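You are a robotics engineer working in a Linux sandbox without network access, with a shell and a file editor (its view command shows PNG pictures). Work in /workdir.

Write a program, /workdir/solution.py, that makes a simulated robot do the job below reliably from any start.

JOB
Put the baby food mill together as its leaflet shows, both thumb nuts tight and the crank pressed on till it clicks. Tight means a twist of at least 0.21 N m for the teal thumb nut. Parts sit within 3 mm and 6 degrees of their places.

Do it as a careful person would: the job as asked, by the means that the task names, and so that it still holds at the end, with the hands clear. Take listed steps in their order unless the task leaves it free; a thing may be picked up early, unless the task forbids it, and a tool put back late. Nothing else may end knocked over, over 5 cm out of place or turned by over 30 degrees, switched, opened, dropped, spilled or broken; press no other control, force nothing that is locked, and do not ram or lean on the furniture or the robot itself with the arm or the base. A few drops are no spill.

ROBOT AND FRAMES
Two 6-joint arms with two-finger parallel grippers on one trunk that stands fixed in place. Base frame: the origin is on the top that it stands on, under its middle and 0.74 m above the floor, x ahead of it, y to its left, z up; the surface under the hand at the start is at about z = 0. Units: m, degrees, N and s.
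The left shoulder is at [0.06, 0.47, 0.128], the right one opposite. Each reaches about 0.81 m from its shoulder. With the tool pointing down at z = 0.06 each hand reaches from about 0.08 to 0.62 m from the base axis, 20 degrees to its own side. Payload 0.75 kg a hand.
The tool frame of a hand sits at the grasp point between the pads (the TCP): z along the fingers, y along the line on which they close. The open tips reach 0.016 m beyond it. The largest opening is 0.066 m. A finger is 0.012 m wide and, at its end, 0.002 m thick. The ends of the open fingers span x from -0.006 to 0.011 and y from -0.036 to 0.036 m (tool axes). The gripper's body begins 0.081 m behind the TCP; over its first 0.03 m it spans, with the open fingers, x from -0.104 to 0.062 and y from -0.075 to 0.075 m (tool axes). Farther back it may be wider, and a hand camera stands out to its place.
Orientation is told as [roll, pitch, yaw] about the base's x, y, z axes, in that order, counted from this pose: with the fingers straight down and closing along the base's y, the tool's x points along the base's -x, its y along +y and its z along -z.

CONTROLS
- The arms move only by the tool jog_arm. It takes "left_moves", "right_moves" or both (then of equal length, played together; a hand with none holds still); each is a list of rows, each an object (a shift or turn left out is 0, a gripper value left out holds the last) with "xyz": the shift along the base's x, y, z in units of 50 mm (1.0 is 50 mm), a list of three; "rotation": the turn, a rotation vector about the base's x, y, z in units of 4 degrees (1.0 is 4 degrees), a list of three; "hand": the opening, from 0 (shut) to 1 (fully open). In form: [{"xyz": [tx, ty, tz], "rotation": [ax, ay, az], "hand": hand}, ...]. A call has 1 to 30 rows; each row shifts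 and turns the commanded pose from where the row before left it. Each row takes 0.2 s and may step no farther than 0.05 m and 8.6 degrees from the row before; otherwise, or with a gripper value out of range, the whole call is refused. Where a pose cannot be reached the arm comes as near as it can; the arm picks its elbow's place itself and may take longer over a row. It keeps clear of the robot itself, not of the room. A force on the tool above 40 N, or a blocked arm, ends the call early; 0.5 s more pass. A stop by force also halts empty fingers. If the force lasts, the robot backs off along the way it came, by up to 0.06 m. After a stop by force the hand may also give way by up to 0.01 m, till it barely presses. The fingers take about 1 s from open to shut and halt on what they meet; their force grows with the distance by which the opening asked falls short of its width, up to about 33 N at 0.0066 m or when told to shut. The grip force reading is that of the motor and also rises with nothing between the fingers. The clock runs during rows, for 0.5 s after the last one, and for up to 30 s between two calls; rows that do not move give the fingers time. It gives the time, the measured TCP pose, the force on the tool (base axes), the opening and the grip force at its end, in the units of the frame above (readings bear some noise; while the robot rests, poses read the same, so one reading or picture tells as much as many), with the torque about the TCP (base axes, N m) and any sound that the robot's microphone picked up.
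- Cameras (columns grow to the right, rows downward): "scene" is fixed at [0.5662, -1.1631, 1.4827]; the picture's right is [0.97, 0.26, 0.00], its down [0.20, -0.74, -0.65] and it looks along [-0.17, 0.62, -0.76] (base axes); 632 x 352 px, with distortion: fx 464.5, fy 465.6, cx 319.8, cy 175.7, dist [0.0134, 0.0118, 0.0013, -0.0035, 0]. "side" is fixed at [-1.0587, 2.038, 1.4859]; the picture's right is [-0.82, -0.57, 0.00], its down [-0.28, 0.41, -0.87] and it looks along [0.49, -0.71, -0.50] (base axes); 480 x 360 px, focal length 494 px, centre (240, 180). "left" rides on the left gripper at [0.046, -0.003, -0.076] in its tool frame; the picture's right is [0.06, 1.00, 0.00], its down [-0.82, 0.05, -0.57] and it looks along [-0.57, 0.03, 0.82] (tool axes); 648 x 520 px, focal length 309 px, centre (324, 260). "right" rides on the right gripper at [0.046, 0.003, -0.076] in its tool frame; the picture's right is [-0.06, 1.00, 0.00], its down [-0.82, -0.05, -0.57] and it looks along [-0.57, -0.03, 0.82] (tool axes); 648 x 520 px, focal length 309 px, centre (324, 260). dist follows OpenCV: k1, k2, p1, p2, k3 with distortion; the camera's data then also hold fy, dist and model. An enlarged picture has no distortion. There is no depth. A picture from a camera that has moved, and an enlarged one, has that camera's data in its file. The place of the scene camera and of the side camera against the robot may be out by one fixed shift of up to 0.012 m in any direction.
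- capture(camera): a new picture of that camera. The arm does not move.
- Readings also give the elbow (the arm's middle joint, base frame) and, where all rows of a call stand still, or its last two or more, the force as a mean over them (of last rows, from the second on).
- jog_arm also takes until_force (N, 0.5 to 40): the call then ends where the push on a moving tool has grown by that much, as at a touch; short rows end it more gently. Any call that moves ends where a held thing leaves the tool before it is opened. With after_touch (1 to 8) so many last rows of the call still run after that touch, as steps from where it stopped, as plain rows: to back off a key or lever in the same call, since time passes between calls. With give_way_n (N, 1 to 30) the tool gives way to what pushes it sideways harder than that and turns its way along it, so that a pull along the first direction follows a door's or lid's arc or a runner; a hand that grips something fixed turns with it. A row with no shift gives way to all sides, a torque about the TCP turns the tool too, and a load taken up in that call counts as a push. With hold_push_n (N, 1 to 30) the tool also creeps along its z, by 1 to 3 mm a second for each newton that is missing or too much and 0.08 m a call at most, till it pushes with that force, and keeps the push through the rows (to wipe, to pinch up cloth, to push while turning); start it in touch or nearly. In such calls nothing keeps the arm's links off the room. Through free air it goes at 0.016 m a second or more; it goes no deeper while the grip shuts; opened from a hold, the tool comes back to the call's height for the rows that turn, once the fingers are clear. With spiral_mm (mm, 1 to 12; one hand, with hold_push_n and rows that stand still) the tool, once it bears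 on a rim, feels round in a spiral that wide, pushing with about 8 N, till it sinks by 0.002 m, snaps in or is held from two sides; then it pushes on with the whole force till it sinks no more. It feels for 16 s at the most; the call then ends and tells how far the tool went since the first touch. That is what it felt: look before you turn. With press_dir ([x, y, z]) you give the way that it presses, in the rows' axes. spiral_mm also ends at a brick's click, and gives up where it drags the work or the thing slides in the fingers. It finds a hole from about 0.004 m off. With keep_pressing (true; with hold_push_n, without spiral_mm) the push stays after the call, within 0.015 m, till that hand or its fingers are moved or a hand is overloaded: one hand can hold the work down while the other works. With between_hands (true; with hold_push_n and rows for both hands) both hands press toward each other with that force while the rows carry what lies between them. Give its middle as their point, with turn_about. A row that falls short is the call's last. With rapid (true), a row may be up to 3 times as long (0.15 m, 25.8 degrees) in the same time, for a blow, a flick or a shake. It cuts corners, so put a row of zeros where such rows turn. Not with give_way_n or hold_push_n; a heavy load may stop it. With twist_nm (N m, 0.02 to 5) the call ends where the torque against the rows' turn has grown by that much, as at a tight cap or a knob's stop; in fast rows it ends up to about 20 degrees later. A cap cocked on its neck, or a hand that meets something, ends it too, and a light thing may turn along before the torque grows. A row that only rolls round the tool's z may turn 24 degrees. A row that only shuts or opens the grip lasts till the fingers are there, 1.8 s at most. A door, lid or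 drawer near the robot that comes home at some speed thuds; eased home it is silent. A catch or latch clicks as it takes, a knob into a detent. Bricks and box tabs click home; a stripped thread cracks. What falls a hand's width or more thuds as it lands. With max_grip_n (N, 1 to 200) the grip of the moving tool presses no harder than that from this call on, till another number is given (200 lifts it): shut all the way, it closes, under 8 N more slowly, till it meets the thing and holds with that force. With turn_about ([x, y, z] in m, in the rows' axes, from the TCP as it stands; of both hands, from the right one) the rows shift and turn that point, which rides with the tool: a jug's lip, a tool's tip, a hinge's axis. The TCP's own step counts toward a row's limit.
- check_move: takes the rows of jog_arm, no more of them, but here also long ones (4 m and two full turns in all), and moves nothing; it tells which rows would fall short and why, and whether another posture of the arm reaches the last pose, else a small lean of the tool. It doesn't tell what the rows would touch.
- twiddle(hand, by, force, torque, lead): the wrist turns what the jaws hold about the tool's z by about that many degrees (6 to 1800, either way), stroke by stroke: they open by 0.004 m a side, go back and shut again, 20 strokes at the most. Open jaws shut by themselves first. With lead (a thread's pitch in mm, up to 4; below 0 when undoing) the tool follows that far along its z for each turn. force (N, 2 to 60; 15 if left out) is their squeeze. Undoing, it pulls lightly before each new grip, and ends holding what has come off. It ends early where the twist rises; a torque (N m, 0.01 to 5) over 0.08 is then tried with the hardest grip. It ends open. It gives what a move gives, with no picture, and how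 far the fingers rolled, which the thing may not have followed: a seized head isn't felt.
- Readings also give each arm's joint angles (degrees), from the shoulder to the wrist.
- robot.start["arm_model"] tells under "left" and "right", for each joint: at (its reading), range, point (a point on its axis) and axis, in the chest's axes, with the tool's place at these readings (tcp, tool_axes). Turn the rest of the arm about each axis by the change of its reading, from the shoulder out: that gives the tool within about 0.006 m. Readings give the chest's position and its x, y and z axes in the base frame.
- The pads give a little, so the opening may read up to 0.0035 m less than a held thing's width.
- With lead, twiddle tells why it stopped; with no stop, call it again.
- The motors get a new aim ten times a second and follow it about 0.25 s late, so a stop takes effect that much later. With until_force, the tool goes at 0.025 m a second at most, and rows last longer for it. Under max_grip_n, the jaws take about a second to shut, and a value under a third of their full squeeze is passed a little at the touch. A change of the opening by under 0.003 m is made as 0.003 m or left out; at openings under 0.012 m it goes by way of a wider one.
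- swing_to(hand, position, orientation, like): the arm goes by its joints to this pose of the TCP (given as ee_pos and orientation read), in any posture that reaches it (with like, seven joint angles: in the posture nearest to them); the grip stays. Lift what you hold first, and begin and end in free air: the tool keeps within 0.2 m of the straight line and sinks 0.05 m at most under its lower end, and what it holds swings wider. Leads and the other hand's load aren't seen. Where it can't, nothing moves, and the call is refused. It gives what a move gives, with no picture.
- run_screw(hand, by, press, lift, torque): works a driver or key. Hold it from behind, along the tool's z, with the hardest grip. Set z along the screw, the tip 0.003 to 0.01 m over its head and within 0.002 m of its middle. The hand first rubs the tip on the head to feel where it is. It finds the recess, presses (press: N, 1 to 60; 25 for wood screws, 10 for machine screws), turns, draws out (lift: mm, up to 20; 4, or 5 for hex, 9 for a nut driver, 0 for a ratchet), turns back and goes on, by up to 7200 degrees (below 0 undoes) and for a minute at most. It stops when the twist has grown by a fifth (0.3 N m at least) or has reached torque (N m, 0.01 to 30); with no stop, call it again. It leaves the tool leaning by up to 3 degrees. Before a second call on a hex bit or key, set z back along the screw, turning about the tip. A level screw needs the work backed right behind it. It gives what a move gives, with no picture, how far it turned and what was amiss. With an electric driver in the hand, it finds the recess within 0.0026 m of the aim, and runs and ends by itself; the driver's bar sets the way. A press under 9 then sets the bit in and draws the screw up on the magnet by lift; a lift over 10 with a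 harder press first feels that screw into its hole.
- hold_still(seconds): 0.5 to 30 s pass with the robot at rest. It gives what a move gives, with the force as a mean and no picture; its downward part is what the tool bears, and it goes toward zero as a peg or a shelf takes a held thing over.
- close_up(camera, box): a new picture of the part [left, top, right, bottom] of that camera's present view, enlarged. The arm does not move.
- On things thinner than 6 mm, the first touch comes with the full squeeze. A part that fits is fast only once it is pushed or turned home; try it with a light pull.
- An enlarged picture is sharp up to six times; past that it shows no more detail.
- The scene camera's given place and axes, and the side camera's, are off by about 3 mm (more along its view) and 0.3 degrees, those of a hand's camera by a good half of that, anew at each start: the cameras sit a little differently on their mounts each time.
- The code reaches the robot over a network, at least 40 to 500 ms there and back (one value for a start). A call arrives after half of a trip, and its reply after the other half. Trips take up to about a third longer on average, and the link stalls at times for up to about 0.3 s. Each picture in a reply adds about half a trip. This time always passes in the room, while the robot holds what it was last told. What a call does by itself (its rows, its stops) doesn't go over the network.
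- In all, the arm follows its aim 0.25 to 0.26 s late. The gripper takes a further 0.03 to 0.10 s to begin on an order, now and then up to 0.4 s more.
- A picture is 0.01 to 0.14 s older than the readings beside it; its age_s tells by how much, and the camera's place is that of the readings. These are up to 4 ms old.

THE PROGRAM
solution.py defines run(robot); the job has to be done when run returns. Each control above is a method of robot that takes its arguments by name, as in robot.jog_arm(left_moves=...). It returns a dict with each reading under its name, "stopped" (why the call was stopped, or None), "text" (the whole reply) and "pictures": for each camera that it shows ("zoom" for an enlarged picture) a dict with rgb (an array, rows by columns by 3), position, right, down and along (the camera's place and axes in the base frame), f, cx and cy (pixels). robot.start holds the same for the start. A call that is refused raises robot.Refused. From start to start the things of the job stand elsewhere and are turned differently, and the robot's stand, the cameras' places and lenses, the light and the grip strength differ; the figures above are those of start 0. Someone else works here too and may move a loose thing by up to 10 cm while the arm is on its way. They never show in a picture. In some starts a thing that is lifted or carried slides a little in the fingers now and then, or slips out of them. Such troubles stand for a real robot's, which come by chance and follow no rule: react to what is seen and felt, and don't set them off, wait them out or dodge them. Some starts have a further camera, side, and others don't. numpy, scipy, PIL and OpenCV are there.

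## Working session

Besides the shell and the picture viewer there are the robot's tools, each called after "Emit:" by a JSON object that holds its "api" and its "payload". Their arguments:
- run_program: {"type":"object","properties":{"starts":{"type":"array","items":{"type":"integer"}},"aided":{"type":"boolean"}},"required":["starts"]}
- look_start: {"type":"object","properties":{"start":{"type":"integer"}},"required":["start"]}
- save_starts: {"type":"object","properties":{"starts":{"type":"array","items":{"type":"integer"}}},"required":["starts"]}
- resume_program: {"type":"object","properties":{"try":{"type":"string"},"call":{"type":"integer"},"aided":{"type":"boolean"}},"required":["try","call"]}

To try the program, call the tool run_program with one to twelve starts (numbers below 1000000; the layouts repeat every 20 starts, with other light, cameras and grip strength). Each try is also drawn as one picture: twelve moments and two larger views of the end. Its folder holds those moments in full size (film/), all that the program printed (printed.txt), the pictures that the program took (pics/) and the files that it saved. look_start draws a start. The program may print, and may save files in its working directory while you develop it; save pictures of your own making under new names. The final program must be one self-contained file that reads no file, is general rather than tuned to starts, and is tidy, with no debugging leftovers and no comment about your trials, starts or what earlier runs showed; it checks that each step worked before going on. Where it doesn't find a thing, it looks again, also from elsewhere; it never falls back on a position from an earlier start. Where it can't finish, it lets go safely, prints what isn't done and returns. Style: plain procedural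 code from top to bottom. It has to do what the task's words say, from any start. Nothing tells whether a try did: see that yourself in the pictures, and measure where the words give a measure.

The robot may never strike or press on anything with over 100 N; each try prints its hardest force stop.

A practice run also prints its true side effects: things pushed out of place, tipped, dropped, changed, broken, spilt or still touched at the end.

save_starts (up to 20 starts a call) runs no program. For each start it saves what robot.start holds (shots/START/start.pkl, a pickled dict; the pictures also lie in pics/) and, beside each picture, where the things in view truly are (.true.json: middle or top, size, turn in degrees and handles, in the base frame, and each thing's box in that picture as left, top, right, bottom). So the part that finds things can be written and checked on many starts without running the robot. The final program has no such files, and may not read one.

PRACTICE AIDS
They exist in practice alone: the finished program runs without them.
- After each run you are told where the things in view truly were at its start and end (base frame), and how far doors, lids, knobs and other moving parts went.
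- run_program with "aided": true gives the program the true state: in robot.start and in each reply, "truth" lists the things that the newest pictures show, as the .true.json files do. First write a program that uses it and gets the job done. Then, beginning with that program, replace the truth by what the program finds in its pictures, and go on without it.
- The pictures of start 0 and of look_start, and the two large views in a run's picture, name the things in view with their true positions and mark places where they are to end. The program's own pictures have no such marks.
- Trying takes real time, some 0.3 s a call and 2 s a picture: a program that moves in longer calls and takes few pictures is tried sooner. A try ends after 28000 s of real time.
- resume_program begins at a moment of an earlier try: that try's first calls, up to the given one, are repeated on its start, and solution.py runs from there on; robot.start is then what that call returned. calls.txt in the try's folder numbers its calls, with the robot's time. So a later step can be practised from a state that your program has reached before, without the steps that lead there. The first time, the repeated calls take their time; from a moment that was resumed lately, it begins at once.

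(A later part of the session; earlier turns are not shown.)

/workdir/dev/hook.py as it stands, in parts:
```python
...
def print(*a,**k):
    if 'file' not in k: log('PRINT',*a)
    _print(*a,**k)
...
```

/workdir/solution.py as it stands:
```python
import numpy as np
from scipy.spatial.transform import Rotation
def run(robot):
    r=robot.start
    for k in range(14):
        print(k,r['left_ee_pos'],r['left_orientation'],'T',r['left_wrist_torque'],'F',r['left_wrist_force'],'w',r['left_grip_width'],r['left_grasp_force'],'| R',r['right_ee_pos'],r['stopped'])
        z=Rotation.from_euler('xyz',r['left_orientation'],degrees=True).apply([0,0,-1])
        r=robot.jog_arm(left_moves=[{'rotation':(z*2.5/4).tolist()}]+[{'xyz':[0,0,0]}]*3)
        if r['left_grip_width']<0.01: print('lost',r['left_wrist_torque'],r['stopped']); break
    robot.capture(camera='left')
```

```bash
cd /workdir; cat dev/build.sh; dev/build.sh; cmp solution.py dev/final_v2.py && echo same; wc -l solution.py src/*.py; cat src/j_fasten.py
```

```text
#!/bin/bash
cd /workdir; cat src/*.py > solution.py; python -m py_compile solution.py && wc -l solution.py; rm -rf __pycache__
1936 solution.py
same
  1936 solution.py
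   158 src/a_geom.py
   106 src/b_parts.py
   208 src/c_vision.py
   183 src/d_arm.py
   286 src/e_room.py
   144 src/f_survey.py
   186 src/g_plan.py
   221 src/h_pick.py
   181 src/i_fit.py
   143 src/j_fasten.py
   120 src/k_job.py
  3872 total


# ---------------------------------------------------------------- the nuts and the crank

NUT_SEAT = 141 * MM
STROKE = 150


def steady(hand, x):
    """Hold the light stand by the column at x, clear of the other hand as that turns."""
    swept = [apply(tool(OTHER[hand]) @ turn('z', spin), hand_cloud()) for spin in range(0, 360, 45)]
    points = np.vstack([near(scenery(), world['stand'])] + swept)
    poses = [frame((x * MM, 0, height * MM)) @ turn('z', bearing) @ turn('y', tilt) @ DOWN @ frame((-PAD * MM, 0, (8 - TIP) * MM))
             for height in (50, 64) for bearing in ANY for tilt in (45, 55, -45, -55)]
    costs = [effort(hand, world['stand'] @ pose, 46, points, -0.06 * (world['stand'] @ pose)[:3, 2]) for pose in poses]
    if min(costs) == np.inf:
        raise Trouble(f'the {hand} hand finds no hold on the stand')
    pose = world['stand'] @ poses[np.argmin(costs)]
    world['failed'].append(pose)
    grip(hand, 46)
    travel(hand, posture(hand, pose @ frame((0, 0, -0.06))))
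    for back in (0.025, 0):
        register(look(hand))
        glide(hand, pose @ frame((0, 0, -back)), within=(9, 9) if back else (0.9, 4))
    grip(hand, 0)
    if abs(opening(hand) - 21) > 6:
        raise Trouble(f'the {hand} hand has no hold on the stand')
    world['failed'].pop()


def wrist(hand):
    """The wrist's angle, clockwise as the hand looks."""
    return -SIDE[hand] * np.degrees(joints(hand)[5])


def roll(hand, degrees, rest=0, **options):
    """Turn the wrist alone, clockwise as the hand looks. Tells whether it went all the way."""
    count = int(abs(degrees) / 23) + 1
    axis = -SIDE[hand] * chain(hand, arms[hand]['command'])[1][3:, 5]
    reply = call('jog_arm', **{hand + '_moves': [{'rotation': (axis * degrees / count / 4).tolist()}] * count + [{'xyz': [0, 0, 0]}] * rest}, **options)
    last = joints(hand)[5] if reply['stopped'] else arms[hand]['command'][5] - SIDE[hand] * np.radians(degrees)
    arms[hand]['command'] = np.r_[arms[hand]['command'][:5], last]
    return not reply['stopped']


def nut_height(hand, x):
    """How far above the bridge the nut on this post is seen to be."""
    view = register(look(hand), (3, 3, 1.5, 0.3, 0.3, 1), 7)
    pose = world['stand'] @ frame((x * MM, 0, world['fitted'][-1][1][2, 3]))
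    others = view['hands'] + bodies(mill()[:-1])
    move, share, _ = fit([view], bodies([('nut', pose)]), others, pose, (0.5, 0.5, 4, 0.5, 0.5, 0.1), 4)
    if share * overlap(view, 'nut', move @ pose, others) < 0.4:
        raise Trouble('the nut is not on its post')
    world['fitted'][-1] = ('nut', frame((x * MM, 0, (move @ pose)[2, 3])))
    return (move @ pose)[2, 3] - NUT_SEAT


def take_nut(hand, x, height, start, force):
    """Shut the fingers round the nut on this post, with the wrist turned to an angle. Gives the wrist's own friction."""
    roll(hand, start - 6 - wrist(hand))
    over = world['stand'] @ frame((x * MM, 0, NUT_SEAT + height + (7 + TIP) * MM)) @ DOWN
    for _ in range(3):
        if np.abs(glide(hand, alike(over, tool(hand)), within=(1.2, 2.5))[:3]).max() < 4 * MM:
            roll(hand, 6, 2)
            friction = max(twist(hand), 0)
            grip(hand, 0, force)
            if abs(opening(hand) - 28) < 4:
                return friction
            grip(hand, 40)
    raise Trouble('the fingers do not get round the nut')


def twist(hand):
    return state['reply'][hand + '_wrist_torque'][2]


def tighten(hand, x, height):
    """Turn the nut on with a hard grip, by small steps. Tells whether it took well more than the twist that is asked."""
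    friction, most = take_nut(hand, x, height, -40, 200), 0
    for _ in range(30):
        roll(hand, 2.5, 3)
        most = max(most, twist(hand) - friction)
        if most > 0.4:
            break
    grip(hand, 40)
    return most > 0.3


def screw_down(hand, x):
    """Run the nut down its thread in strokes with a light grip, then tighten it."""
    for _ in range(18):
        height = nut_height(hand, x)
        take_nut(hand, x, height, -STROKE, 11)
        free = roll(hand, 2 * STROKE, twist_nm=0.12)
        grip(hand, 40)
        if not free:
            wake(hand)
        if height < (0.3 if free else 2.5) * MM and tighten(hand, x, height):
            world['fitted'][-1] = ('nut', frame((x * MM, 0, NUT_SEAT)))
            return
    raise Trouble('the nut does not come tight')


def fasten(x):
    """Screw on the nut that lies on the post at x, with the hand on that side, while the other hand holds the stand."""
    hand = 'left' if x * world['stand'][1, 0] > 0 else 'right'
    over = frame((x * MM, 0, NUT_SEAT + 0.05)) @ DOWN
    if world['setbacks'] or np.linalg.norm(gap(tool(hand), alike(world['stand'] @ over, tool(hand))) * (1, 1, 1, 0.1, 0.1, 0)) > 0.03:
        park(OTHER[hand])
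        grip(hand, 40)
        if face(hand, middle('stand', world['stand']), 0.3, (62, 52, 72)):
            follow_stand(look(hand))
        travel(hand, posture(hand, alike(world['stand'] @ over, pointing((0, 0, 0), -60 * SIDE[hand]))))
    steady(OTHER[hand], -x)
    screw_down(hand, x)
    let_go(OTHER[hand], 46, 0.05)
    glide(hand, raised(tool(hand), 0.02))


def clicked():
    return 'snap' in state['heard'] or 'click' in state['heard']


def press_home():
    """Press on the crank's hub with shut fingers until it clicks."""
    top, points = frame(apply(world['fitted'][-1][1], (0, 0, 23 * MM))), scenery()
    ways = [(hand, top @ turn('z', bearing) @ DOWN @ frame((-PAD * MM, 0, -TIP * MM))) for hand in HANDS for bearing in ANY]
    hand, touch = min(ways, key=lambda way: effort(way[0], raised(world['stand'] @ way[1], 0.01), 0, points, 0.03 * UP))
    park(OTHER[hand])
    grip(hand, 0)
    travel(hand, posture(hand, raised(world['stand'] @ touch, 0.035)))
    view = look(hand)
    follow_stand(view)
    register(view)
    glide(hand, raised(world['stand'] @ touch, 4 * MM), within=(1, 2))
    for force in (12, 22, 30):
        if force < 30 or not clicked():
            call('jog_arm', **{hand + '_moves': [{'xyz': [0, 0, 0]}] * 12}, hold_push_n=force)
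    if not clicked():
        call('jog_arm', **{hand + '_moves': [{'xyz': [0, 0, -0.04]}] * 25}, until_force=40)
    wake(hand)
    if not clicked():
        raise Trouble('the crank does not click')
```

```bash
cd /workdir; cat src/d_arm.py; cat src/k_job.py
```

```text
# ---------------------------------------------------------------- the arms

HANDS = ('left', 'right')
SIDE = {'left': 1, 'right': -1}
OTHER = {'left': 'right', 'right': 'left'}
JOINTS = [0, 1, 3, 4, 5, 6]
EASY = np.array([[-175, -104, 18, -110, 12, -175], [175, 70, 158, 110, 126, 175]])[:, :, None]
OPEN = 66
state = {}
arms = {}


class Trouble(Exception):
    """A step did not go as it should."""


def call(control, **arguments):
    reply = getattr(state['robot'], control)(**arguments)
    if 'left_ee_pos' in reply:
        state['reply'] = reply
    state['heard'] += str(reply.get('heard', ''))
    return reply


def set_up(robot):
    state.update(robot=robot, reply=robot.start, heard='', watching=False)
    chest = frame(robot.start['chest position'], np.array(robot.start['chest axes']).T)
    for hand in HANDS:
        model = robot.start['arm_model'][hand]
        u, _, vt = np.linalg.svd(np.array(model['tool_axes']).T)
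        arms[hand] = dict(at=np.radians(model['at'])[JOINTS], limits=np.radians(np.clip(np.array(model['range'])[JOINTS], *EASY)),
                          axes=unit(np.array(model['axis'])[JOINTS]) @ chest[:3, :3].T,
                          points=apply(chest, model['point'])[JOINTS], tool=chest @ frame(model['tcp'], u @ vt),
                          offsets=np.zeros(6), footing=np.eye(4), base=np.eye(4), mount=np.eye(4), fingers=np.zeros(6),
                          trim=np.zeros(6), gains=np.ones(3), held=None)
        straight, _, points = chain(hand, np.zeros(6))
        upper, fore, reach = np.diff(np.vstack([points[[1, 2, 4]], straight[:3, 3]]), axis=0)
        arms[hand]['links'] = (*np.linalg.norm([upper, fore, reach], axis=1), atan2(upper[0], upper[2]))
        view = view_of(robot.start['pictures'][hand])
        arms[hand].update(lens=inv(read_pose(hand)) @ view['camera'], size=view['size'], f=view['f'], command=joints(hand))


def chain(hand, q):
    """The tool's pose for these joint angles, its Jacobian and the joints' places."""
    arm, T, axes, points = arms[hand], np.eye(4), [], []
    for axis, point, change in zip(arm['axes'], arm['points'], q - arm['at']):
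        axes.append(T[:3, :3] @ axis)
        points.append(T[:3, :3] @ point + T[:3, 3])
        R = cv2.Rodrigues(axis * change)[0]
        T = T @ frame(point - R @ point, R)
    T, axes, points = T @ arm['tool'], np.array(axes), np.array(points)
    return T, np.r_[np.cross(axes, T[:3, 3] - points).T, axes.T], points


def read_pose(hand):
    axes = Rotation.from_euler('xyz', state['reply'][hand + '_orientation'], degrees=True).as_matrix()
    return frame(state['reply'][hand + '_ee_pos'], axes) @ DOWN


def joints(hand, read=None):
    """The joint angles, made finer with a reading of the tool's pose."""
    q = np.radians(state['reply'][hand + '_joint angles'])[JOINTS]
    T, J, _ = chain(hand, q)
    return q + np.linalg.solve(J.T @ J + 1e-5 * np.eye(6), J.T @ gap(T, read_pose(hand) if read is None else read))


def tool(hand, q=None):
    """Where the tool truly is, by the calibration."""
    q = joints(hand) if q is None else q
    return arms[hand]['base'] @ chain(hand, q + arms[hand]['offsets'])[0]


def opening(hand):
    return int(round(state['reply'][hand + '_grip_width'] / MM))


def rough_posture(hand, pose, margin=6):
    """Joint readings that put the tool within a millimetre or two of this pose, or None where the arm cannot get there with ease."""
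    arm = arms[hand]
    goal = inv(arm['base']) @ pose
    upper, fore, reach, crook = arm['links']
    x, y, z = goal[:3, 3] - reach * goal[:3, 2] - arm['points'][1]
    bend = (x * x + y * y + z * z - upper ** 2 - fore ** 2) / (2 * upper * fore)
    if abs(bend) > 1:
        return None
    bend, bearing = acos(bend), atan2(y, x)
    lean = atan2(hypot(x, y), z) - atan2(fore * sin(bend), upper + fore * cos(bend))
    R = motion((0, 0, 0, 0, -lean - bend, 0))[:3, :3] @ motion((0, 0, 0, 0, 0, -bearing))[:3, :3] @ goal[:3, :3]
    mirror = -SIDE[hand]
    q = np.array([mirror * bearing, lean - crook, bend + crook, mirror * atan2(R[1, 2], R[0, 2]),
                  atan2(hypot(R[0, 2], R[1, 2]), R[2, 2]), mirror * atan2(R[2, 1], -R[2, 0])]) - arm['offsets']
    return q if np.minimum(q - arm['limits'][:, 0], arm['limits'][:, 1] - q).min() > margin * np.pi / 180 else None


def posture(hand, pose, margin=1):
    """The same, made exact."""
    q = rough_posture(hand, pose, margin)
    for _ in () if q is None else range(2):
        T, J, _ = chain(hand, q + arms[hand]['offsets'])
        q = q + np.linalg.solve(J.T @ J + 1e-5 * np.eye(6), J.T @ gap(T, inv(arms[hand]['base']) @ pose))
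    return q


def lag(hand, q, direction):
    """How far the command has to lead each joint: by its sag and, in the direction of travel, by its friction."""
    T, J, points = chain(hand, q)
    centres = np.array([points[1] + points[2], points[2] + points[4], points[4] + T[:3, 3]]) / 2
    load = np.array([sum(J[3:, j] @ np.cross(centre - points[j], UP * weight)
                         for last, centre, weight in zip((1, 2, 4), centres, (7.8, 7.5, 7.5)) if j <= last) for j in range(6)])
    friction = np.array([0.12, 0.06, 0.05, 0.13, 0.13, 0.08]) + 0.1 * np.abs(load)
    return np.radians(np.array([0, 0.14, 0.13, 0.5, 0.3, 0]) * load + direction * friction) + arms[hand]['trim']


def send(hand, path, **options):
    """Command these joint angles one after the other, as rows of the tool. Tells whether all were carried out."""
    arm, rows, ends = arms[hand], [], [arms[hand]['command']]
    for q in path:
        start = ends[-1]
        step = gap(chain(hand, start)[0], chain(hand, q)[0])
        count = int(max(np.linalg.norm(step[:3]) / 0.047, np.degrees(np.linalg.norm(step[3:])) / 8.2)) + 1
        for k in range(1, count + 1):
            ends.append(start + (q - start) * k / count)
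            step = gap(chain(hand, ends[-2])[0], chain(hand, ends[-1])[0])
            rows.append({'xyz': (step[:3] / 0.05).tolist(), 'rotation': (np.degrees(step[3:]) / 4).tolist()})
    for first in range(0, len(rows), 30):
        reply = call('jog_arm', **{hand + '_moves': rows[first:first + 30]}, **options)
        arm['command'] = ends[min(first + 30, len(rows))]
        if reply['stopped'] or 'out of reach' in reply['text']:
            arm['command'] = joints(hand) + lag(hand, joints(hand), 0)
            return False
    return True


def spaced(hand, start, end, speed):
    """Joint angles from start to end, a row's step apart, easing in and out."""
    poses = [chain(hand, start + (end - start) * s)[0] for s in np.linspace(0, 1, 5)]
    steps = np.array([gap(a, b) for a, b in zip(poses, poses[1:])]) * 4
    count = int(np.ceil(max(np.linalg.norm(steps[:, :3], axis=1).max() / (0.2 * speed),
                            np.degrees(np.linalg.norm(steps[:, 3:], axis=1).max()) / 7)))
    pace = np.ones(max(count, 1)) if count < 4 else np.r_[0.35, 0.7, np.ones(count - 2), 0.7, 0.35]
    return [start + (end - start) * s for s in np.cumsum(pace) / pace.sum()]


def drive(hand, path, learn=0.3):
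    """Follow the joint angles, taking up the joints' play on the way and letting it go at the end."""
    before = [joints(hand)] * 3 + path
    aims = [q + lag(hand, q, np.clip((q - past) / np.radians(0.06), -1, 1)) for q, past in zip(path, before)]
    done = send(hand, aims + [aims[-1], path[-1] + lag(hand, path[-1], 0)])
    if done:
        arms[hand]['trim'] = np.clip(arms[hand]['trim'] + learn * (path[-1] - joints(hand)), -0.012, 0.012)
    return done


def glide(hand, pose, speed=0.06, learn=0.3, within=(9, 9)):
    """Move the tool in a straight line, and nudge it until it is within so many millimetres of the pose, sideways and in height.

    Gives what is left of the way: a shift and a rotation vector."""
    start, path = tool(hand), [joints(hand)]
    step = gap(start, pose)
    count = int(max(np.linalg.norm(step[:3]) / (0.2 * speed), np.degrees(np.linalg.norm(step[3:])) / 5)) + 1
    for k in range(1, count + 1):
        path.append(posture(hand, nudged(start, step * k / count), 0))
        if path[-1] is None or abs(path[-1][5] - path[-2][5]) > 1:
            raise Trouble(f'the {hand} arm is at the end of its reach')
    drive(hand, path[1:], learn)
    for _ in range(3):
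        miss = gap(tool(hand), pose)[:3]
        off = np.array([np.hypot(*miss[:2]), abs(miss[2])]) / MM
        if np.any(off > within) and off.max() < 8 and np.linalg.norm(state['reply'][hand + '_wrist_force']) < 18:
            J = chain(hand, joints(hand))[1][:3]
            ease = J * (0.3, 1, 0.05, 1, 1, 0)
            send(hand, [arms[hand]['command'] + ease.T @ np.linalg.solve(J @ ease.T, np.clip(miss, -3 * MM, 3 * MM) * (off > within)[[0, 0, 1]])])
    return gap(tool(hand), pose)


def pointing(position, yaw=0, pitch=0, roll=0):
    return frame(position) @ turn('z', yaw) @ turn('y', pitch) @ turn('x', roll) @ DOWN


def grip(hand, width, force=200):
    call('jog_arm', **{hand + '_moves': [{'hand': min(width / OPEN, 1)}]}, max_grip_n=force)


# ---------------------------------------------------------------- the job

STEPS = [('cup', 0), ('hopper', 0), ('sieve', 0), ('paddle', 0), ('sleeve', 0), ('bridge', 0), ('nut', POST), ('nut', -POST), ('crank', 0)]


def fetch(kind, x, askew):
    """Take a part so that it can be put in its place, by way of the table if need be. Gives the hand that holds it.

    askew is its pose if it is already at the mill but does not sit right."""
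    for _ in range(4):
        thing = find(kind, seat_of(kind, x)[:3, 3]) if askew is None else dict(kind=kind, pose=askew, score=0.6)
        askew = None
        plan, stops = plan_for(thing, spun(kind, seat_of(kind, x)), FITS[kind][2] * MM)
        if not plan:
            break
        pick(thing, plan)
        if not stops:
            return plan['hand']
        set_down(plan['hand'], stops)
    raise Trouble(f'no hand finds a way to take the {kind}')


def recover():
    """Get the hands empty and clear after a step has failed."""
    for hand, way in product(HANDS, (put_aside, put_back, put_here)):
        try:
            if holds(hand):
                wake(hand)
                way(hand)
            elif arms[hand]['held'] or state['reply'][hand + '_grasp_force'] > 4:
                world['last'] = tool(hand)[:3, 3]
                let_go(hand, 46)
                wake(hand)
        except Trouble as trouble:
            print(f'While clearing the hands: {trouble}.')


def persist(step, *arguments):
    """Carry out a step, and try it again where it fails."""
    for _ in range(4):
        try:
            return step(*arguments)
        except Trouble as trouble:
            print(f'Trying again: {trouble}.')
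            world['setbacks'] += 1
            recover()
    return step(*arguments)


def put_on(kind, x):
    """Bring a part to its place and see that it sits there."""
    askew = None
    for world['setbacks'] in range(9):
        state['goal'], views = None if askew is None else state['goal'], []
        try:
            hand = fetch(kind, x, askew)
            insert(hand, kind, x)
            views = both_views(hand, kind, state['goal'])
        except Trouble as trouble:
            print(f'Trying again: {trouble}.')
            at_mill = state['goal'] is not None and not any(map(holds, HANDS))
            recover()
            if not at_mill:
                askew = None
                continue
        askew, seated = persist(look_at_mill, kind, state['goal'], views)
        if seated:
            seat = inv(world['stand']) @ askew
            world['fitted'].append((kind, frame(seat[:3, 3] * UP) if kind in ON_POSTS else seat))
            return
        print(f'The {kind} does not sit in its place.')
    raise Trouble(f'the {kind} could not be put in its place')


def prepare():
    """Calibrate both arms on the stand, and see what lies about."""
    world['wanted'] = [kind for kind in KINDS if kind != 'stand']
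    for hand in HANDS:
        wake(hand)
    sightings = []
    persist(park, 'right')
    for hand in HANDS[::-1]:
        persist(park, OTHER[hand])
        sightings = persist(calibrate, hand, sightings)
    for hand in HANDS:
        persist(park, OTHER[hand])
        find_tray(hand, persist(survey, hand))


def assemble(steps):
    """Work through the steps, and strike each off once it is done."""
    while steps:
        kind, x = steps[0]
        world['wanted'] = list(dict(steps))
        state['heard'] = ''
        put_on(kind, x)
        if kind == 'nut':
            persist(fasten, x)
        if kind == 'crank':
            persist(press_home)
        steps.pop(0)


def run(robot):
    steps = list(STEPS)
    set_up(robot)
    try:
        prepare()
        assemble(steps)
        print('The mill is put together.')
    except (Trouble, robot.Refused) as trouble:
        print(f"Giving up: {trouble}. Not done: {', '.join(kind for kind, _ in steps)}.")
        recover()
    for hand in HANDS:
        try:
            park(hand)
        except Trouble as trouble:
            print(f'The {hand} hand is not parked: {trouble}.')
```

```bash
cd /workdir; cat dev/hook.py; cat dev/stub.py; ls; ls -d */ | head -30; ls runs 2>/dev/null | tail -30; grep -n "def wake" -A22 src/*.py; grep -n "def let_go" -A22 src/*.py
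```

```text
# development wrapper: loads the sources and records views
import pickle,glob,os,time
for _f in sorted(glob.glob('/workdir/src/*.py')): exec(compile(open(_f).read(),_f,'exec'))
np.set_printoptions(precision=2,suppress=True,linewidth=170)
def deg(s): return np.r_[s[:3]*1000,np.degrees(s[3:])]
LOG=[]; _n=[0,0]
def log(*a):
    with open('log.txt','a') as f: print(f"[c{_n[1]} v{_n[0]} t{time.process_time():.0f}]",*a,file=f)
_call=call
def call(control,**k):
    r=_call(control,**k); _n[1]+=1
    if control in('capture','close_up'): state['pic']=list(r['pictures'].values())[0]
    else:
        extra=[l for l in r['text'].split('\n') if l and not l.startswith(('left_','right_','clock','chest','head pan')) and 'allow a turn' not in l]
        if extra: log(control,*extra)
    return r
_look=look
def look(hand,*a,**k):
    v=_look(hand,*a,**k); _n[0]+=1; v['n']=_n[0]; v['rgb']=state['pic']['rgb']
    pickle.dump(dict(pic=state['pic'],extra={k:v[k] for k in('hand','q','tool','camera','n')},world=world,arms=arms,reply={k:x for k,x in state['reply'].items() if k!='pictures'}),open(f'v{_n[0]:03d}.pkl','wb'))
    return v
def _wrap(name,show):
    f=globals()[name]
    def g(*a,**k):
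        try: r=f(*a,**k)
        except Trouble as e:
            if not getattr(e,'seen',0): log('!!',name,e); e.seen=1
            raise
        try: s=show(r,*a,**k)
        except Exception as e: s=('SHOWFAIL',repr(e))
        if s is not None: log(name,*s)
        return r
    globals()[name]=g
def _rel(p): return deg(step_of(inv(world['stand'])@p)).round(1)
_glide=glide
_wrap('glide',lambda r,h,*a,**k:(h[0],deg(r).round(1),'F',np.round(state['reply'][h+'_wrist_force'])))
_wrap('grip',lambda r,h,w,*a:(h[0],w,'->',state['reply'][h+'_grip_width']*1000,state['reply'][h+'_grasp_force']))
_wrap('inspect',lambda r,t:(t['kind'],r,round(t['score'],2),(middle(t['kind'],t['pose'])*1000).round(),'up',t['pose'][2,:3]))
_wrap('sharpen',lambda r,h,t:(round(state['share'],2),(middle(t['kind'],t['pose'])*1000).round(1),t['pose'][2,:3]))
_wrap('plan_for',lambda r,t,*a,**k:(t['kind'],'DETOUR' if r[1] else 'direct',r[0] and (r[0]['hand'],round(float(r[0]['cost']),1),'w',r[0]['width'],r[0]['spread'],'tilt',round(angle(r[0]['grasp'][:3,2],-UP)),(apply(r[0]['grasp'],(PAD*MM,0,TIP*MM))*1000).round(1).tolist())))
_fit=fit
def fit(*a,**k):
    r=_fit(*a,**k); state['share']=float(r[1]); state['move']=r[0]; return r
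_see=see_load
def see_load(h,v,**k):
    g=arms[h]['held']['grip']; pads=frame((PAD*MM,0,(TIP-4)*MM)); r=_see(h,v,**k)
    log('load',round(state['share'],2),'slid',deg(step_of(inv(pads)@arms[h]['held']['grip']@inv(g)@pads)).round(1),'at',_rel(r)); return r
_wrap('see_load',lambda *a,**k:None)
_wrap('register',lambda r,v,*a:None if state['share']>0.5 and np.abs(apply(state['move'],world['stand'][:3,3])-world['stand'][:3,3]).max()<0.0008 else (v['hand'][0],round(state['share'],2),deg(step_of(inv(raised(world['stand'],0.08))@state['move']@raised(world['stand'],0.08))).round(1)))
for _k in('travel','pick','insert','find','carry_to','watch'): _wrap(_k,lambda *a,**k:None)
_drive=drive
def drive(h,path,learn=0.3):
    q0=joints(h); tr=arms[h]['trim'].copy(); r=_drive(h,path,learn)
    with open('drive.txt','a') as f: print(int(h=='right'),learn,*q0,*path[max(-4,-len(path))],*path[-1],*joints(h),*tr,file=f)
    return r
def mark(name):
    """a checkpoint for resume_program"""
    log('MARK',name); pickle.dump(dict(world=world,arms=arms,n=_n[1],name=name),open(f'mark_{name}.pkl','wb'))
def restore(robot,run,name):
    d=pickle.load(open(glob.glob(f'/workdir/runs/{run}*')[0]+f'/mark_{name}.pkl','rb')); world.update(d['world']); arms.update(d['arms']); state.update(robot=robot,reply=robot.start,watching=True,heard=''); _n[1]=d['n']
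_wrap('nut_height',lambda r,*a:(round(r*1000,1),round(state['share'],2)))
_wrap('roll',lambda r,h,d,*a,**k:None if d<0 or d==6 else (round(d,1),r,np.degrees(joints(h)[5]).round(1),state['reply'][h+'_wrist_torque'][2],_rel(tool(h))[:3],state['reply'][h+'_grip_width']))
def restore_view(robot,run,n,calls):
    d=pickle.load(open(glob.glob(f'/workdir/runs/{run}*')[0]+f'/v{n:03d}.pkl','rb')); world.update(d['world']); arms.update(d['arms']); state.update(robot=robot,reply=robot.start,watching=True,heard=''); _n[1]=calls
_wrap('sight_at_mill',lambda r,v,k,g:(k,len(v),round(r[0],2),'share',round(state['share'],2),_rel(r[1]),sits(r[1],g)))
_put=put_on
def put_on(kind,x):
    mark(kind+('2' if x<0 else '')); return _put(kind,x)
_wrap('tighten',lambda r,h,*a:(r,twist(h)))
_print=print
def print(*a,**k):
    if 'file' not in k: log('PRINT',*a)
    _print(*a,**k)
def resume(robot,run,name):
    restore(robot,run,name); state['watching']=False
    names=[k+('2' if x<0 else '') for k,x in STEPS]
    globals()['set_up']=lambda r:None; globals()['prepare']=lambda:None; del STEPS[:names.index(name)]
_run=run
def run(robot):
    import traceback
    try: _run(robot)
    except Exception as e:
        log('PRINT CRASH',repr(e),traceback.format_exc()); raise SystemExit('CRASH '+repr(e))
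exec(open('/workdir/dev/hook.py').read())
dev
pics
runs
shots
solution.py
src
start0
dev/
pics/
runs/
shots/
src/
start0/
069_start134
069_start135
069_start136
069_start137
069_start138
069_start139
070_start141
070_start142
070_start143
070_start144
070_start145
070_start146
070_start147
070_start148
070_start149
070_start150
071_start146
072_start146
073_start151
073_start152
073_start153
073_start154
073_start155
073_start156
073_start157
073_start158
073_start159
073_start160
074_start154
075_start154
src/e_room.py:148:def wake(hand):
src/e_room.py-149-    """Rise a little by an absolute order, after which the arm's command is known exactly."""
src/e_room.py-150-    q = shifted(hand, joints(hand), 0.03 * UP)
src/e_room.py-151-    pose = chain(hand, q)[0] @ DOWN
src/e_room.py-152-    try:
src/e_room.py-153-        call('swing_to', hand=hand, position=pose[:3, 3].tolist(),
src/e_room.py-154-             orientation=Rotation.from_matrix(pose[:3, :3]).as_euler('xyz', degrees=True).tolist())
src/e_room.py-155-        arms[hand]['command'] = q
src/e_room.py-156-    except state['robot'].Refused:
src/e_room.py-157-        arms[hand]['command'] = joints(hand) + lag(hand, joints(hand), 0)
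src/e_room.py-158-        drive(hand, spaced(hand, joints(hand), q, 0.06))
src/e_room.py-159-
src/e_room.py-160-
src/e_room.py-161-# ---------------------------------------------------------------- looking
src/e_room.py-162-
src/e_room.py-163-def lens(hand):
src/e_room.py-164-    """The camera's pose in the tool frame."""
src/e_room.py-165-    return arms[hand]['mount'] @ arms[hand]['lens']
src/e_room.py-166-
src/e_room.py-167-
src/e_room.py-168-def look(hand, point=None, span=None):
src/e_room.py-169-    """A view from this hand: all of it, or enlarged to a span round a point."""
src/e_room.py-170-    size, f = arms[hand]['size'], arms[hand]['f']
src/h_pick.py:169:def let_go(hand, width=0, back=0.03):
src/h_pick.py-170-    """Open the fingers a little and draw them off what they held."""
src/h_pick.py-171-    grip(hand, max(opening(hand) + 11, width))
src/h_pick.py-172-    arms[hand]['held'] = None
src/h_pick.py-173-    glide(hand, tool(hand) @ frame((0, 0, -back)))
src/h_pick.py-174-
src/h_pick.py-175-
src/h_pick.py-176-def carry_to(hand, goals, height):
src/h_pick.py-177-    """Bring the held part over the easiest of the goals. Gives that goal."""
src/h_pick.py-178-    held = arms[hand]['held']
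src/h_pick.py-179-    goal = best_goal(hand, held['grip'], held['width'], goals, height, scenery(), {})[1]
src/h_pick.py-180-    if goal is None:
src/h_pick.py-181-        raise Trouble(f"the {held['kind']} is held so that it cannot be put in place")
src/h_pick.py-182-    travel(hand, posture(hand, raised(goal, height) @ inv(held['grip'])))
src/h_pick.py-183-    return goal
src/h_pick.py-184-
src/h_pick.py-185-
src/h_pick.py-186-def set_down(hand, goals):
src/h_pick.py-187-    held = arms[hand]['held']
src/h_pick.py-188-    goal = carry_to(hand, goals, 0.02)
src/h_pick.py-189-    see_load(hand, [look(hand)], strict=False)
src/h_pick.py-190-    for height in (4 * MM, -1 * MM):
src/h_pick.py-191-        glide(hand, raised(goal, height) @ inv(held['grip']), 0.04, 0.3 * (height > 0), (9, 2))
```

```bash
cd /workdir; cat > /tmp/tw.py <<'E'
import glob,re
for d in sorted(glob.glob('runs/069_*')+glob.glob('runs/075_*')+glob.glob('runs/074_*')):
    try: L=open(d+'/log.txt').read().split('\n')
    except: continue
    cur=[]
    for l in L:
        m=re.search(r'roll 2.5 (\w+) (\S+) (\S+) \[.*\] (\S+)',l)
        if m: cur.append(f"{float(m[3]):.2f}"+('' if m[1]=='True' else '!')+(f"({float(m[4])*1000:.0f})" if abs(float(m[4])*1000-28)>1.5 else ''))
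        if 'tighten' in l:
            print(d[5:],len(cur),' '.join(cur),'|',l.split(']',1)[1]); cur=[]
E
python /tmp/tw.py; grep -n "" runs/075_start154/log.txt | sed -n 1,200p | grep -v "roll 2.5" | cut -c1-220 | tail -70
```

```text
069_start130 7 0.03 0.11 0.19 0.30 0.32 0.36 0.41 |  tighten True 0.0
069_start130 13 0.26 0.23 0.24 0.05 0.08 0.10 0.12 0.21 0.29 0.32 0.32 0.37 0.44 |  tighten True 0.04
069_start131 4 0.27 0.39 0.40 0.42 |  tighten True 0.06
069_start131 20 0.19 0.25 0.25 0.32 0.37 0.38 0.38 0.36 0.37 0.33 0.29 0.07 0.05 0.10 0.12 0.15 0.22 0.27 0.37 0.45 |  tighten True -0.01
069_start132 6 0.19 0.27 0.31 0.34 0.27 0.41 |  tighten True 0.02
069_start132 4 0.30 0.30 0.38 0.43 |  tighten True 0.0
069_start133 6 0.28 0.31 0.32 0.36 0.39 0.45 |  tighten True 0.01
069_start133 11 0.15 -0.03 0.02 0.11 0.25 0.25 0.32 0.35 0.38 0.38 0.41 |  tighten True -0.03
069_start134 4 0.27 0.33 0.38 0.41 |  tighten True -0.02
069_start134 4 0.31 0.37 0.40 0.48 |  tighten True -0.01
069_start135 3 0.34 0.38 0.44 |  tighten True 0.0
069_start135 6 0.09 0.20 0.32 0.33 0.38 0.44 |  tighten True 0.02
069_start136 5 0.30 0.35 0.40 0.40 0.48 |  tighten True 0.01
069_start136 26 0.04 0.03 0.08 0.10 0.10 0.11 0.16 0.22 0.24 0.25 0.29 0.36 0.38 0.38 0.34 0.30 0.25 0.06 0.00 0.07 0.11 0.16 0.14 0.24 0.36 0.47 |  tighten True -0.02
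069_start137 5 0.29 0.33 0.35 0.39 0.45 |  tighten True 0.0
069_start137 7 0.22 0.29 0.32 0.36 0.39 0.40 0.49 |  tighten True 0.01
069_start138 9 0.11 0.19 0.25 0.31 0.34 0.41 0.42 0.42 0.49 |  tighten True -0.02
069_start138 21 0.05 0.08 0.09 0.07 0.05 0.09 0.09 0.09 0.12 0.14 0.11 0.19 0.21 0.23 0.27 0.28 0.32 0.36 0.38 0.38 0.48 |  tighten True -0.03
069_start139 15 0.27 0.32 0.33 0.30 0.18 0.07 0.06 0.11 0.13 0.16 0.23 0.24 0.39 0.38 0.41 |  tighten True 0.03
069_start139 5 0.28 0.34 0.35 0.41 0.43 |  tighten True 0.02grep: runs/075_start154/log.txt: No such file or directory
```

```bash
cd /workdir; ls runs/075_start154 runs/074_start154 runs/073_start154; cat runs/075_start154/printed.txt | cut -c1-200 | head -80; cat runs/073_start154/printed.txt | cut -c1-300
```

```text
runs/073_start154:
calls.txt
film
film.png
pics
printed.txt
solution.py

runs/074_start154:
calls.txt
film
film.png
printed.txt
solution.py

runs/075_start154:
calls.txt
film
film.png
pics
printed.txt
solution.py
0 [0.2991, 0.1418, 0.1658] [2.6, -1.2, -15.8] T [-0.02, 0.12, 0.04] F [1.3, -0.5, 1.1] w 0.0283 33.0 | R [0.2959, -0.0103, 0.0708] None
1 [0.299, 0.1419, 0.1658] [2.5, -1.1, -17.3] T [0.17, -0.04, 0.15] F [1.6, -1.8, 0.3] w 0.028 32.8 | R [0.2959, -0.0103, 0.0708] None
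2 [0.299, 0.142, 0.1658] [2.6, -1.0, -19.5] T [-0.17, 0.04, 0.18] F [0.8, -0.5, -0.5] w 0.028 32.7 | R [0.2959, -0.0103, 0.0709] None
3 [0.2991, 0.1422, 0.1658] [2.5, -0.8, -21.8] T [0.14, -0.15, 0.18] F [-0.2, 1.2, -0.5] w 0.028 33.1 | R [0.2959, -0.0103, 0.0709] None
4 [0.2991, 0.1423, 0.1658] [2.5, -0.7, -24.1] T [-0.11, -0.05, 0.24] F [0.6, -1.6, -0.3] w 0.028 32.7 | R [0.2959, -0.0103, 0.0709] None
5 [0.2992, 0.1425, 0.1658] [2.4, -0.5, -26.3] T [0.31, -0.11, 0.32] F [0.6, -1.7, 0.3] w 0.028 32.8 | R [0.2959, -0.0103, 0.0708] None
6 [0.2992, 0.1426, 0.1659] [2.4, -0.4, -28.6] T [-0.24, 0.04, 0.31] F [-0.9, -0.4, -0.1] w 0.028 33.2 | R [0.2959, -0.0103, 0.0709] None
7 [0.2993, 0.1428, 0.1659] [2.3, -0.2, -30.7] T [0.2, -0.12, 0.36] F [-0.8, 0.0, -0.1] w 0.028 33.4 | R [0.2959, -0.0103, 0.0708] None
8 [0.2987, 0.1434, 0.1658] [2.4, 0.1, -34.8] T [0.29, -0.07, 0.12] F [-1.1, 0.0, 0.8] w 0.0277 32.9 | R [0.2959, -0.0103, 0.0708] None
9 [0.2992, 0.1444, 0.1659] [2.4, 0.3, -37.5] T [0.02, 0.1, 0.07] F [-1.2, 3.3, 2.7] w 0.0272 33.2 | R [0.2961, -0.0103, 0.0709] None
10 [0.2994, 0.1449, 0.166] [2.4, 0.4, -39.8] T [0.03, 0.04, 0.12] F [-1.5, 2.9, 2.2] w 0.0269 32.4 | R [0.2961, -0.0103, 0.0709] None
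11 [0.2997, 0.1454, 0.1661] [2.4, 0.6, -42.1] T [0.04, 0.03, 0.18] F [-2.1, 3.3, 1.9] w 0.0263 33.5 | R [0.2962, -0.0103, 0.071] None
12 [0.3, 0.1459, 0.1662] [2.4, 0.7, -44.1] T [-0.03, 0.03, 0.17] F [-3.6, 5.3, 0.2] w 0.026 32.8 | R [0.2962, -0.0103, 0.071] None
13 [0.3007, 0.1463, 0.166] [2.1, 0.8, -46.3] T [0.02, 0.08, 0.23] F [-1.8, 4.1, 1.9] w 0.0258 32.8 | R [0.2964, -0.0103, 0.071] None
Trying again: the sleeve is not where it was.
Trying again: the fingers do not get round the crank.
Trying again: the fingers do not get round the crank.
Trying again: the fingers do not get round the crank.
Trying again: the fingers do not get round the crank.
Trying again: the fingers do not get round the crank.
Trying again: the fingers do not get round the crank.
Trying again: the fingers do not get round the crank.
Trying again: the fingers do not get round the crank.
The mill is put together.
```

```bash
cd /workdir; sed -n '/MARK nut2/,$p' runs/069_start136/log.txt | cut -c1-200 | grep -n -E "roll|grip|nut_height|tighten" | tail -45; cat src/b_parts.py | grep -n -i -B1 -A6 "nut"
```

```text
72:[c490 v159 t79] roll 300 True -150.3 0.03 [-71.6  -0.4 166.5] 0.0289
73:[c491 v159 t79] grip l 40 -> 39.9 0.2
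74:[c492 v160 t80] nut_height 1.7 0.99
76:[c496 v160 t80] grip l 0 -> 27.7 9.1
77:[c497 v160 t80] roll 300 True -149.9 0.04 [-71.5  -1.  164.9] 0.0274
78:[c498 v160 t80] grip l 40 -> 40.300000000000004 0.0
79:[c499 v161 t80] nut_height 0.8 0.99
81:[c503 v161 t80] grip l 0 -> 29.3 9.2
83:[c504 v161 t80] roll 300 False 61.4 0.0 [-71.4   1.3 165.3] 0.0277
84:[c505 v161 t80] grip l 40 -> 39.9 0.1
85:[c507 v161 t80] roll 15.9 True 46.0 -0.03 [-73.3  -0.4 186.5] 0.0399
87:[c510 v161 t80] grip l 0 -> 28.9 33.3
88:[c511 v161 t80] roll 2.5 True 37.9 0.04 [-71.3  -0.  166.4] 0.0289
89:[c512 v161 t80] roll 2.5 True 35.5 0.03 [-71.3  -0.  166.3] 0.0289
90:[c513 v161 t80] roll 2.5 True 33.1 0.08 [-71.4  -0.  166.3] 0.0289
91:[c514 v161 t80] roll 2.5 True 30.5 0.1 [-71.4  -0.  166.3] 0.0289
92:[c515 v161 t80] roll 2.5 True 28.2 0.1 [-71.4  -0.  166.3] 0.0289
93:[c516 v161 t80] roll 2.5 True 25.9 0.11 [-71.4  -0.  166.3] 0.0289
94:[c517 v161 t80] roll 2.5 True 23.3 0.16 [-71.4  -0.  166.3] 0.0289
95:[c518 v161 t80] roll 2.5 True 21.2 0.22 [-71.4  -0.  166.3] 0.0289
96:[c519 v161 t80] roll 2.5 True 18.6 0.24 [-71.4  -0.  166.2] 0.0289
97:[c520 v161 t80] roll 2.5 True 16.5 0.25 [-71.4  -0.  166.3] 0.0289
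98:[c521 v161 t80] roll 2.5 True 14.6 0.29 [-71.4  -0.  166.3] 0.0289
99:[c522 v161 t80] roll 2.5 True 11.9 0.36 [-71.4  -0.  166.3] 0.0289
100:[c523 v161 t80] roll 2.5 True 9.9 0.38 [-71.5   0.1 166.2] 0.0289
101:[c524 v161 t80] roll 2.5 True 7.5 0.38 [-71.5   0.1 166.3] 0.0289
102:[c525 v161 t80] roll 2.5 True 4.6 0.34 [-71.6  -0.  166.2] 0.0289
103:[c526 v161 t80] roll 2.5 True 1.8 0.3 [-71.7  -0.1 166.3] 0.0289
104:[c527 v161 t80] roll 2.5 True -0.9 0.25 [-71.8  -0.2 166.3] 0.0289
105:[c528 v161 t80] roll 2.5 True -4.8 0.06 [-72.1  -0.1 166.3] 0.0285
106:[c529 v161 t80] roll 2.5 True -7.4 0.0 [-72.6  -0.4 166.6] 0.0277
107:[c530 v161 t80] roll 2.5 True -9.9 0.07 [-73.1  -0.5 166.6] 0.0274
108:[c531 v161 t80] roll 2.5 True -11.9 0.11 [-73.6  -0.6 166.5] 0.0274
109:[c532 v161 t80] roll 2.5 True -14.2 0.16 [-73.8  -0.6 166.5] 0.027
110:[c533 v161 t80] roll 2.5 True -16.8 0.14 [-73.3  -0.4 166.5] 0.027
111:[c534 v161 t80] roll 2.5 True -18.3 0.24 [-73.2  -0.4 166.6] 0.0266
112:[c535 v161 t80] roll 2.5 True -20.4 0.36 [-73.1  -0.4 166.6] 0.0266
113:[c536 v161 t80] roll 2.5 True -22.3 0.47 [-73.1  -0.2 166.4] 0.027
114:[c537 v161 t80] grip l 40 -> 39.9 0.1
115:[c537 v161 t80] tighten True -0.02
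116:[c538 v161 t80] grip r 46 -> 46.4 0.0
122:[c544 v162 t116] grip l 25 -> 24.7 0.1
127:[c551 v164 t116] grip l 0 -> 14.4 33.0
140:[c570 v173 t120] grip l 25 -> 25.5 0.0
143:[c575 v175 t121] grip l 0 -> 0.0 23.1
33-                 tube('cream', 13, 4.4, 2.3, 0, 12), *[tube('cream', 13, 5.5, 2.3, 0, 12, x) for x in (-POST, POST)]),
34:    nut=solid(lathe('teal', [(4.2, 0), (9, 0), (9, 4), (14.5, 4), (14.5, 15.6), (4.9, 16), (4.2, 15.3)], sides=24)),
35-    crank=solid(lathe('red', [(0, 15), (3.3, 15), (3.3, 1.5), (4.6, 0), (12.5, 0), (12.5, 23), (0, 23)], sides=28),
36-                box('red', (10, 39.8), (-4.6, 4.6), (16, 22)),
37-                lathe('red', [(0, 22), (6, 22), (8, 28), (8, 42), (5.9, 45), (0, 45)], 36, 20)))
38-TRAY_RIM = [box('tray', (-124, 124), (111 * s, 115 * s), (0, 10)) for s in (-1, 1)] + [
39-    box('tray', (126 * s, 130 * s), (-109, 109), (0, 10)) for s in (-1, 1)]
40-MESHES.update({'left tray': solid(*TRAY_RIM, box('tray', (-76, -54), (40, 46), (4, 20))),
--
53-    bridge=('cream', False, [(0, 0, -1), (0, 1, 0)]),
54:    nut=('teal', True, [(0, 0, -1), (1, 0, 0)]),
55-    crank=('red', False, [(0, 0, -1), (0.12, 1, 0), (0.12, -1, 0), (-0.5, 0, 1), (0.6, 0, -1)]))
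56-ON_POSTS = ('hopper', 'bridge')
57-# Parts that look much the same from either end: the radius of an edge that tells the ends apart, and twice their middle's height.
58:TELLTALES = dict(cup=(24.5, 48), nut=(9, 19.6))
59-
60-
61-@lru_cache(None)
62-def cloud(kind):
63-    return cloud_of(MESHES[kind])
64-
```

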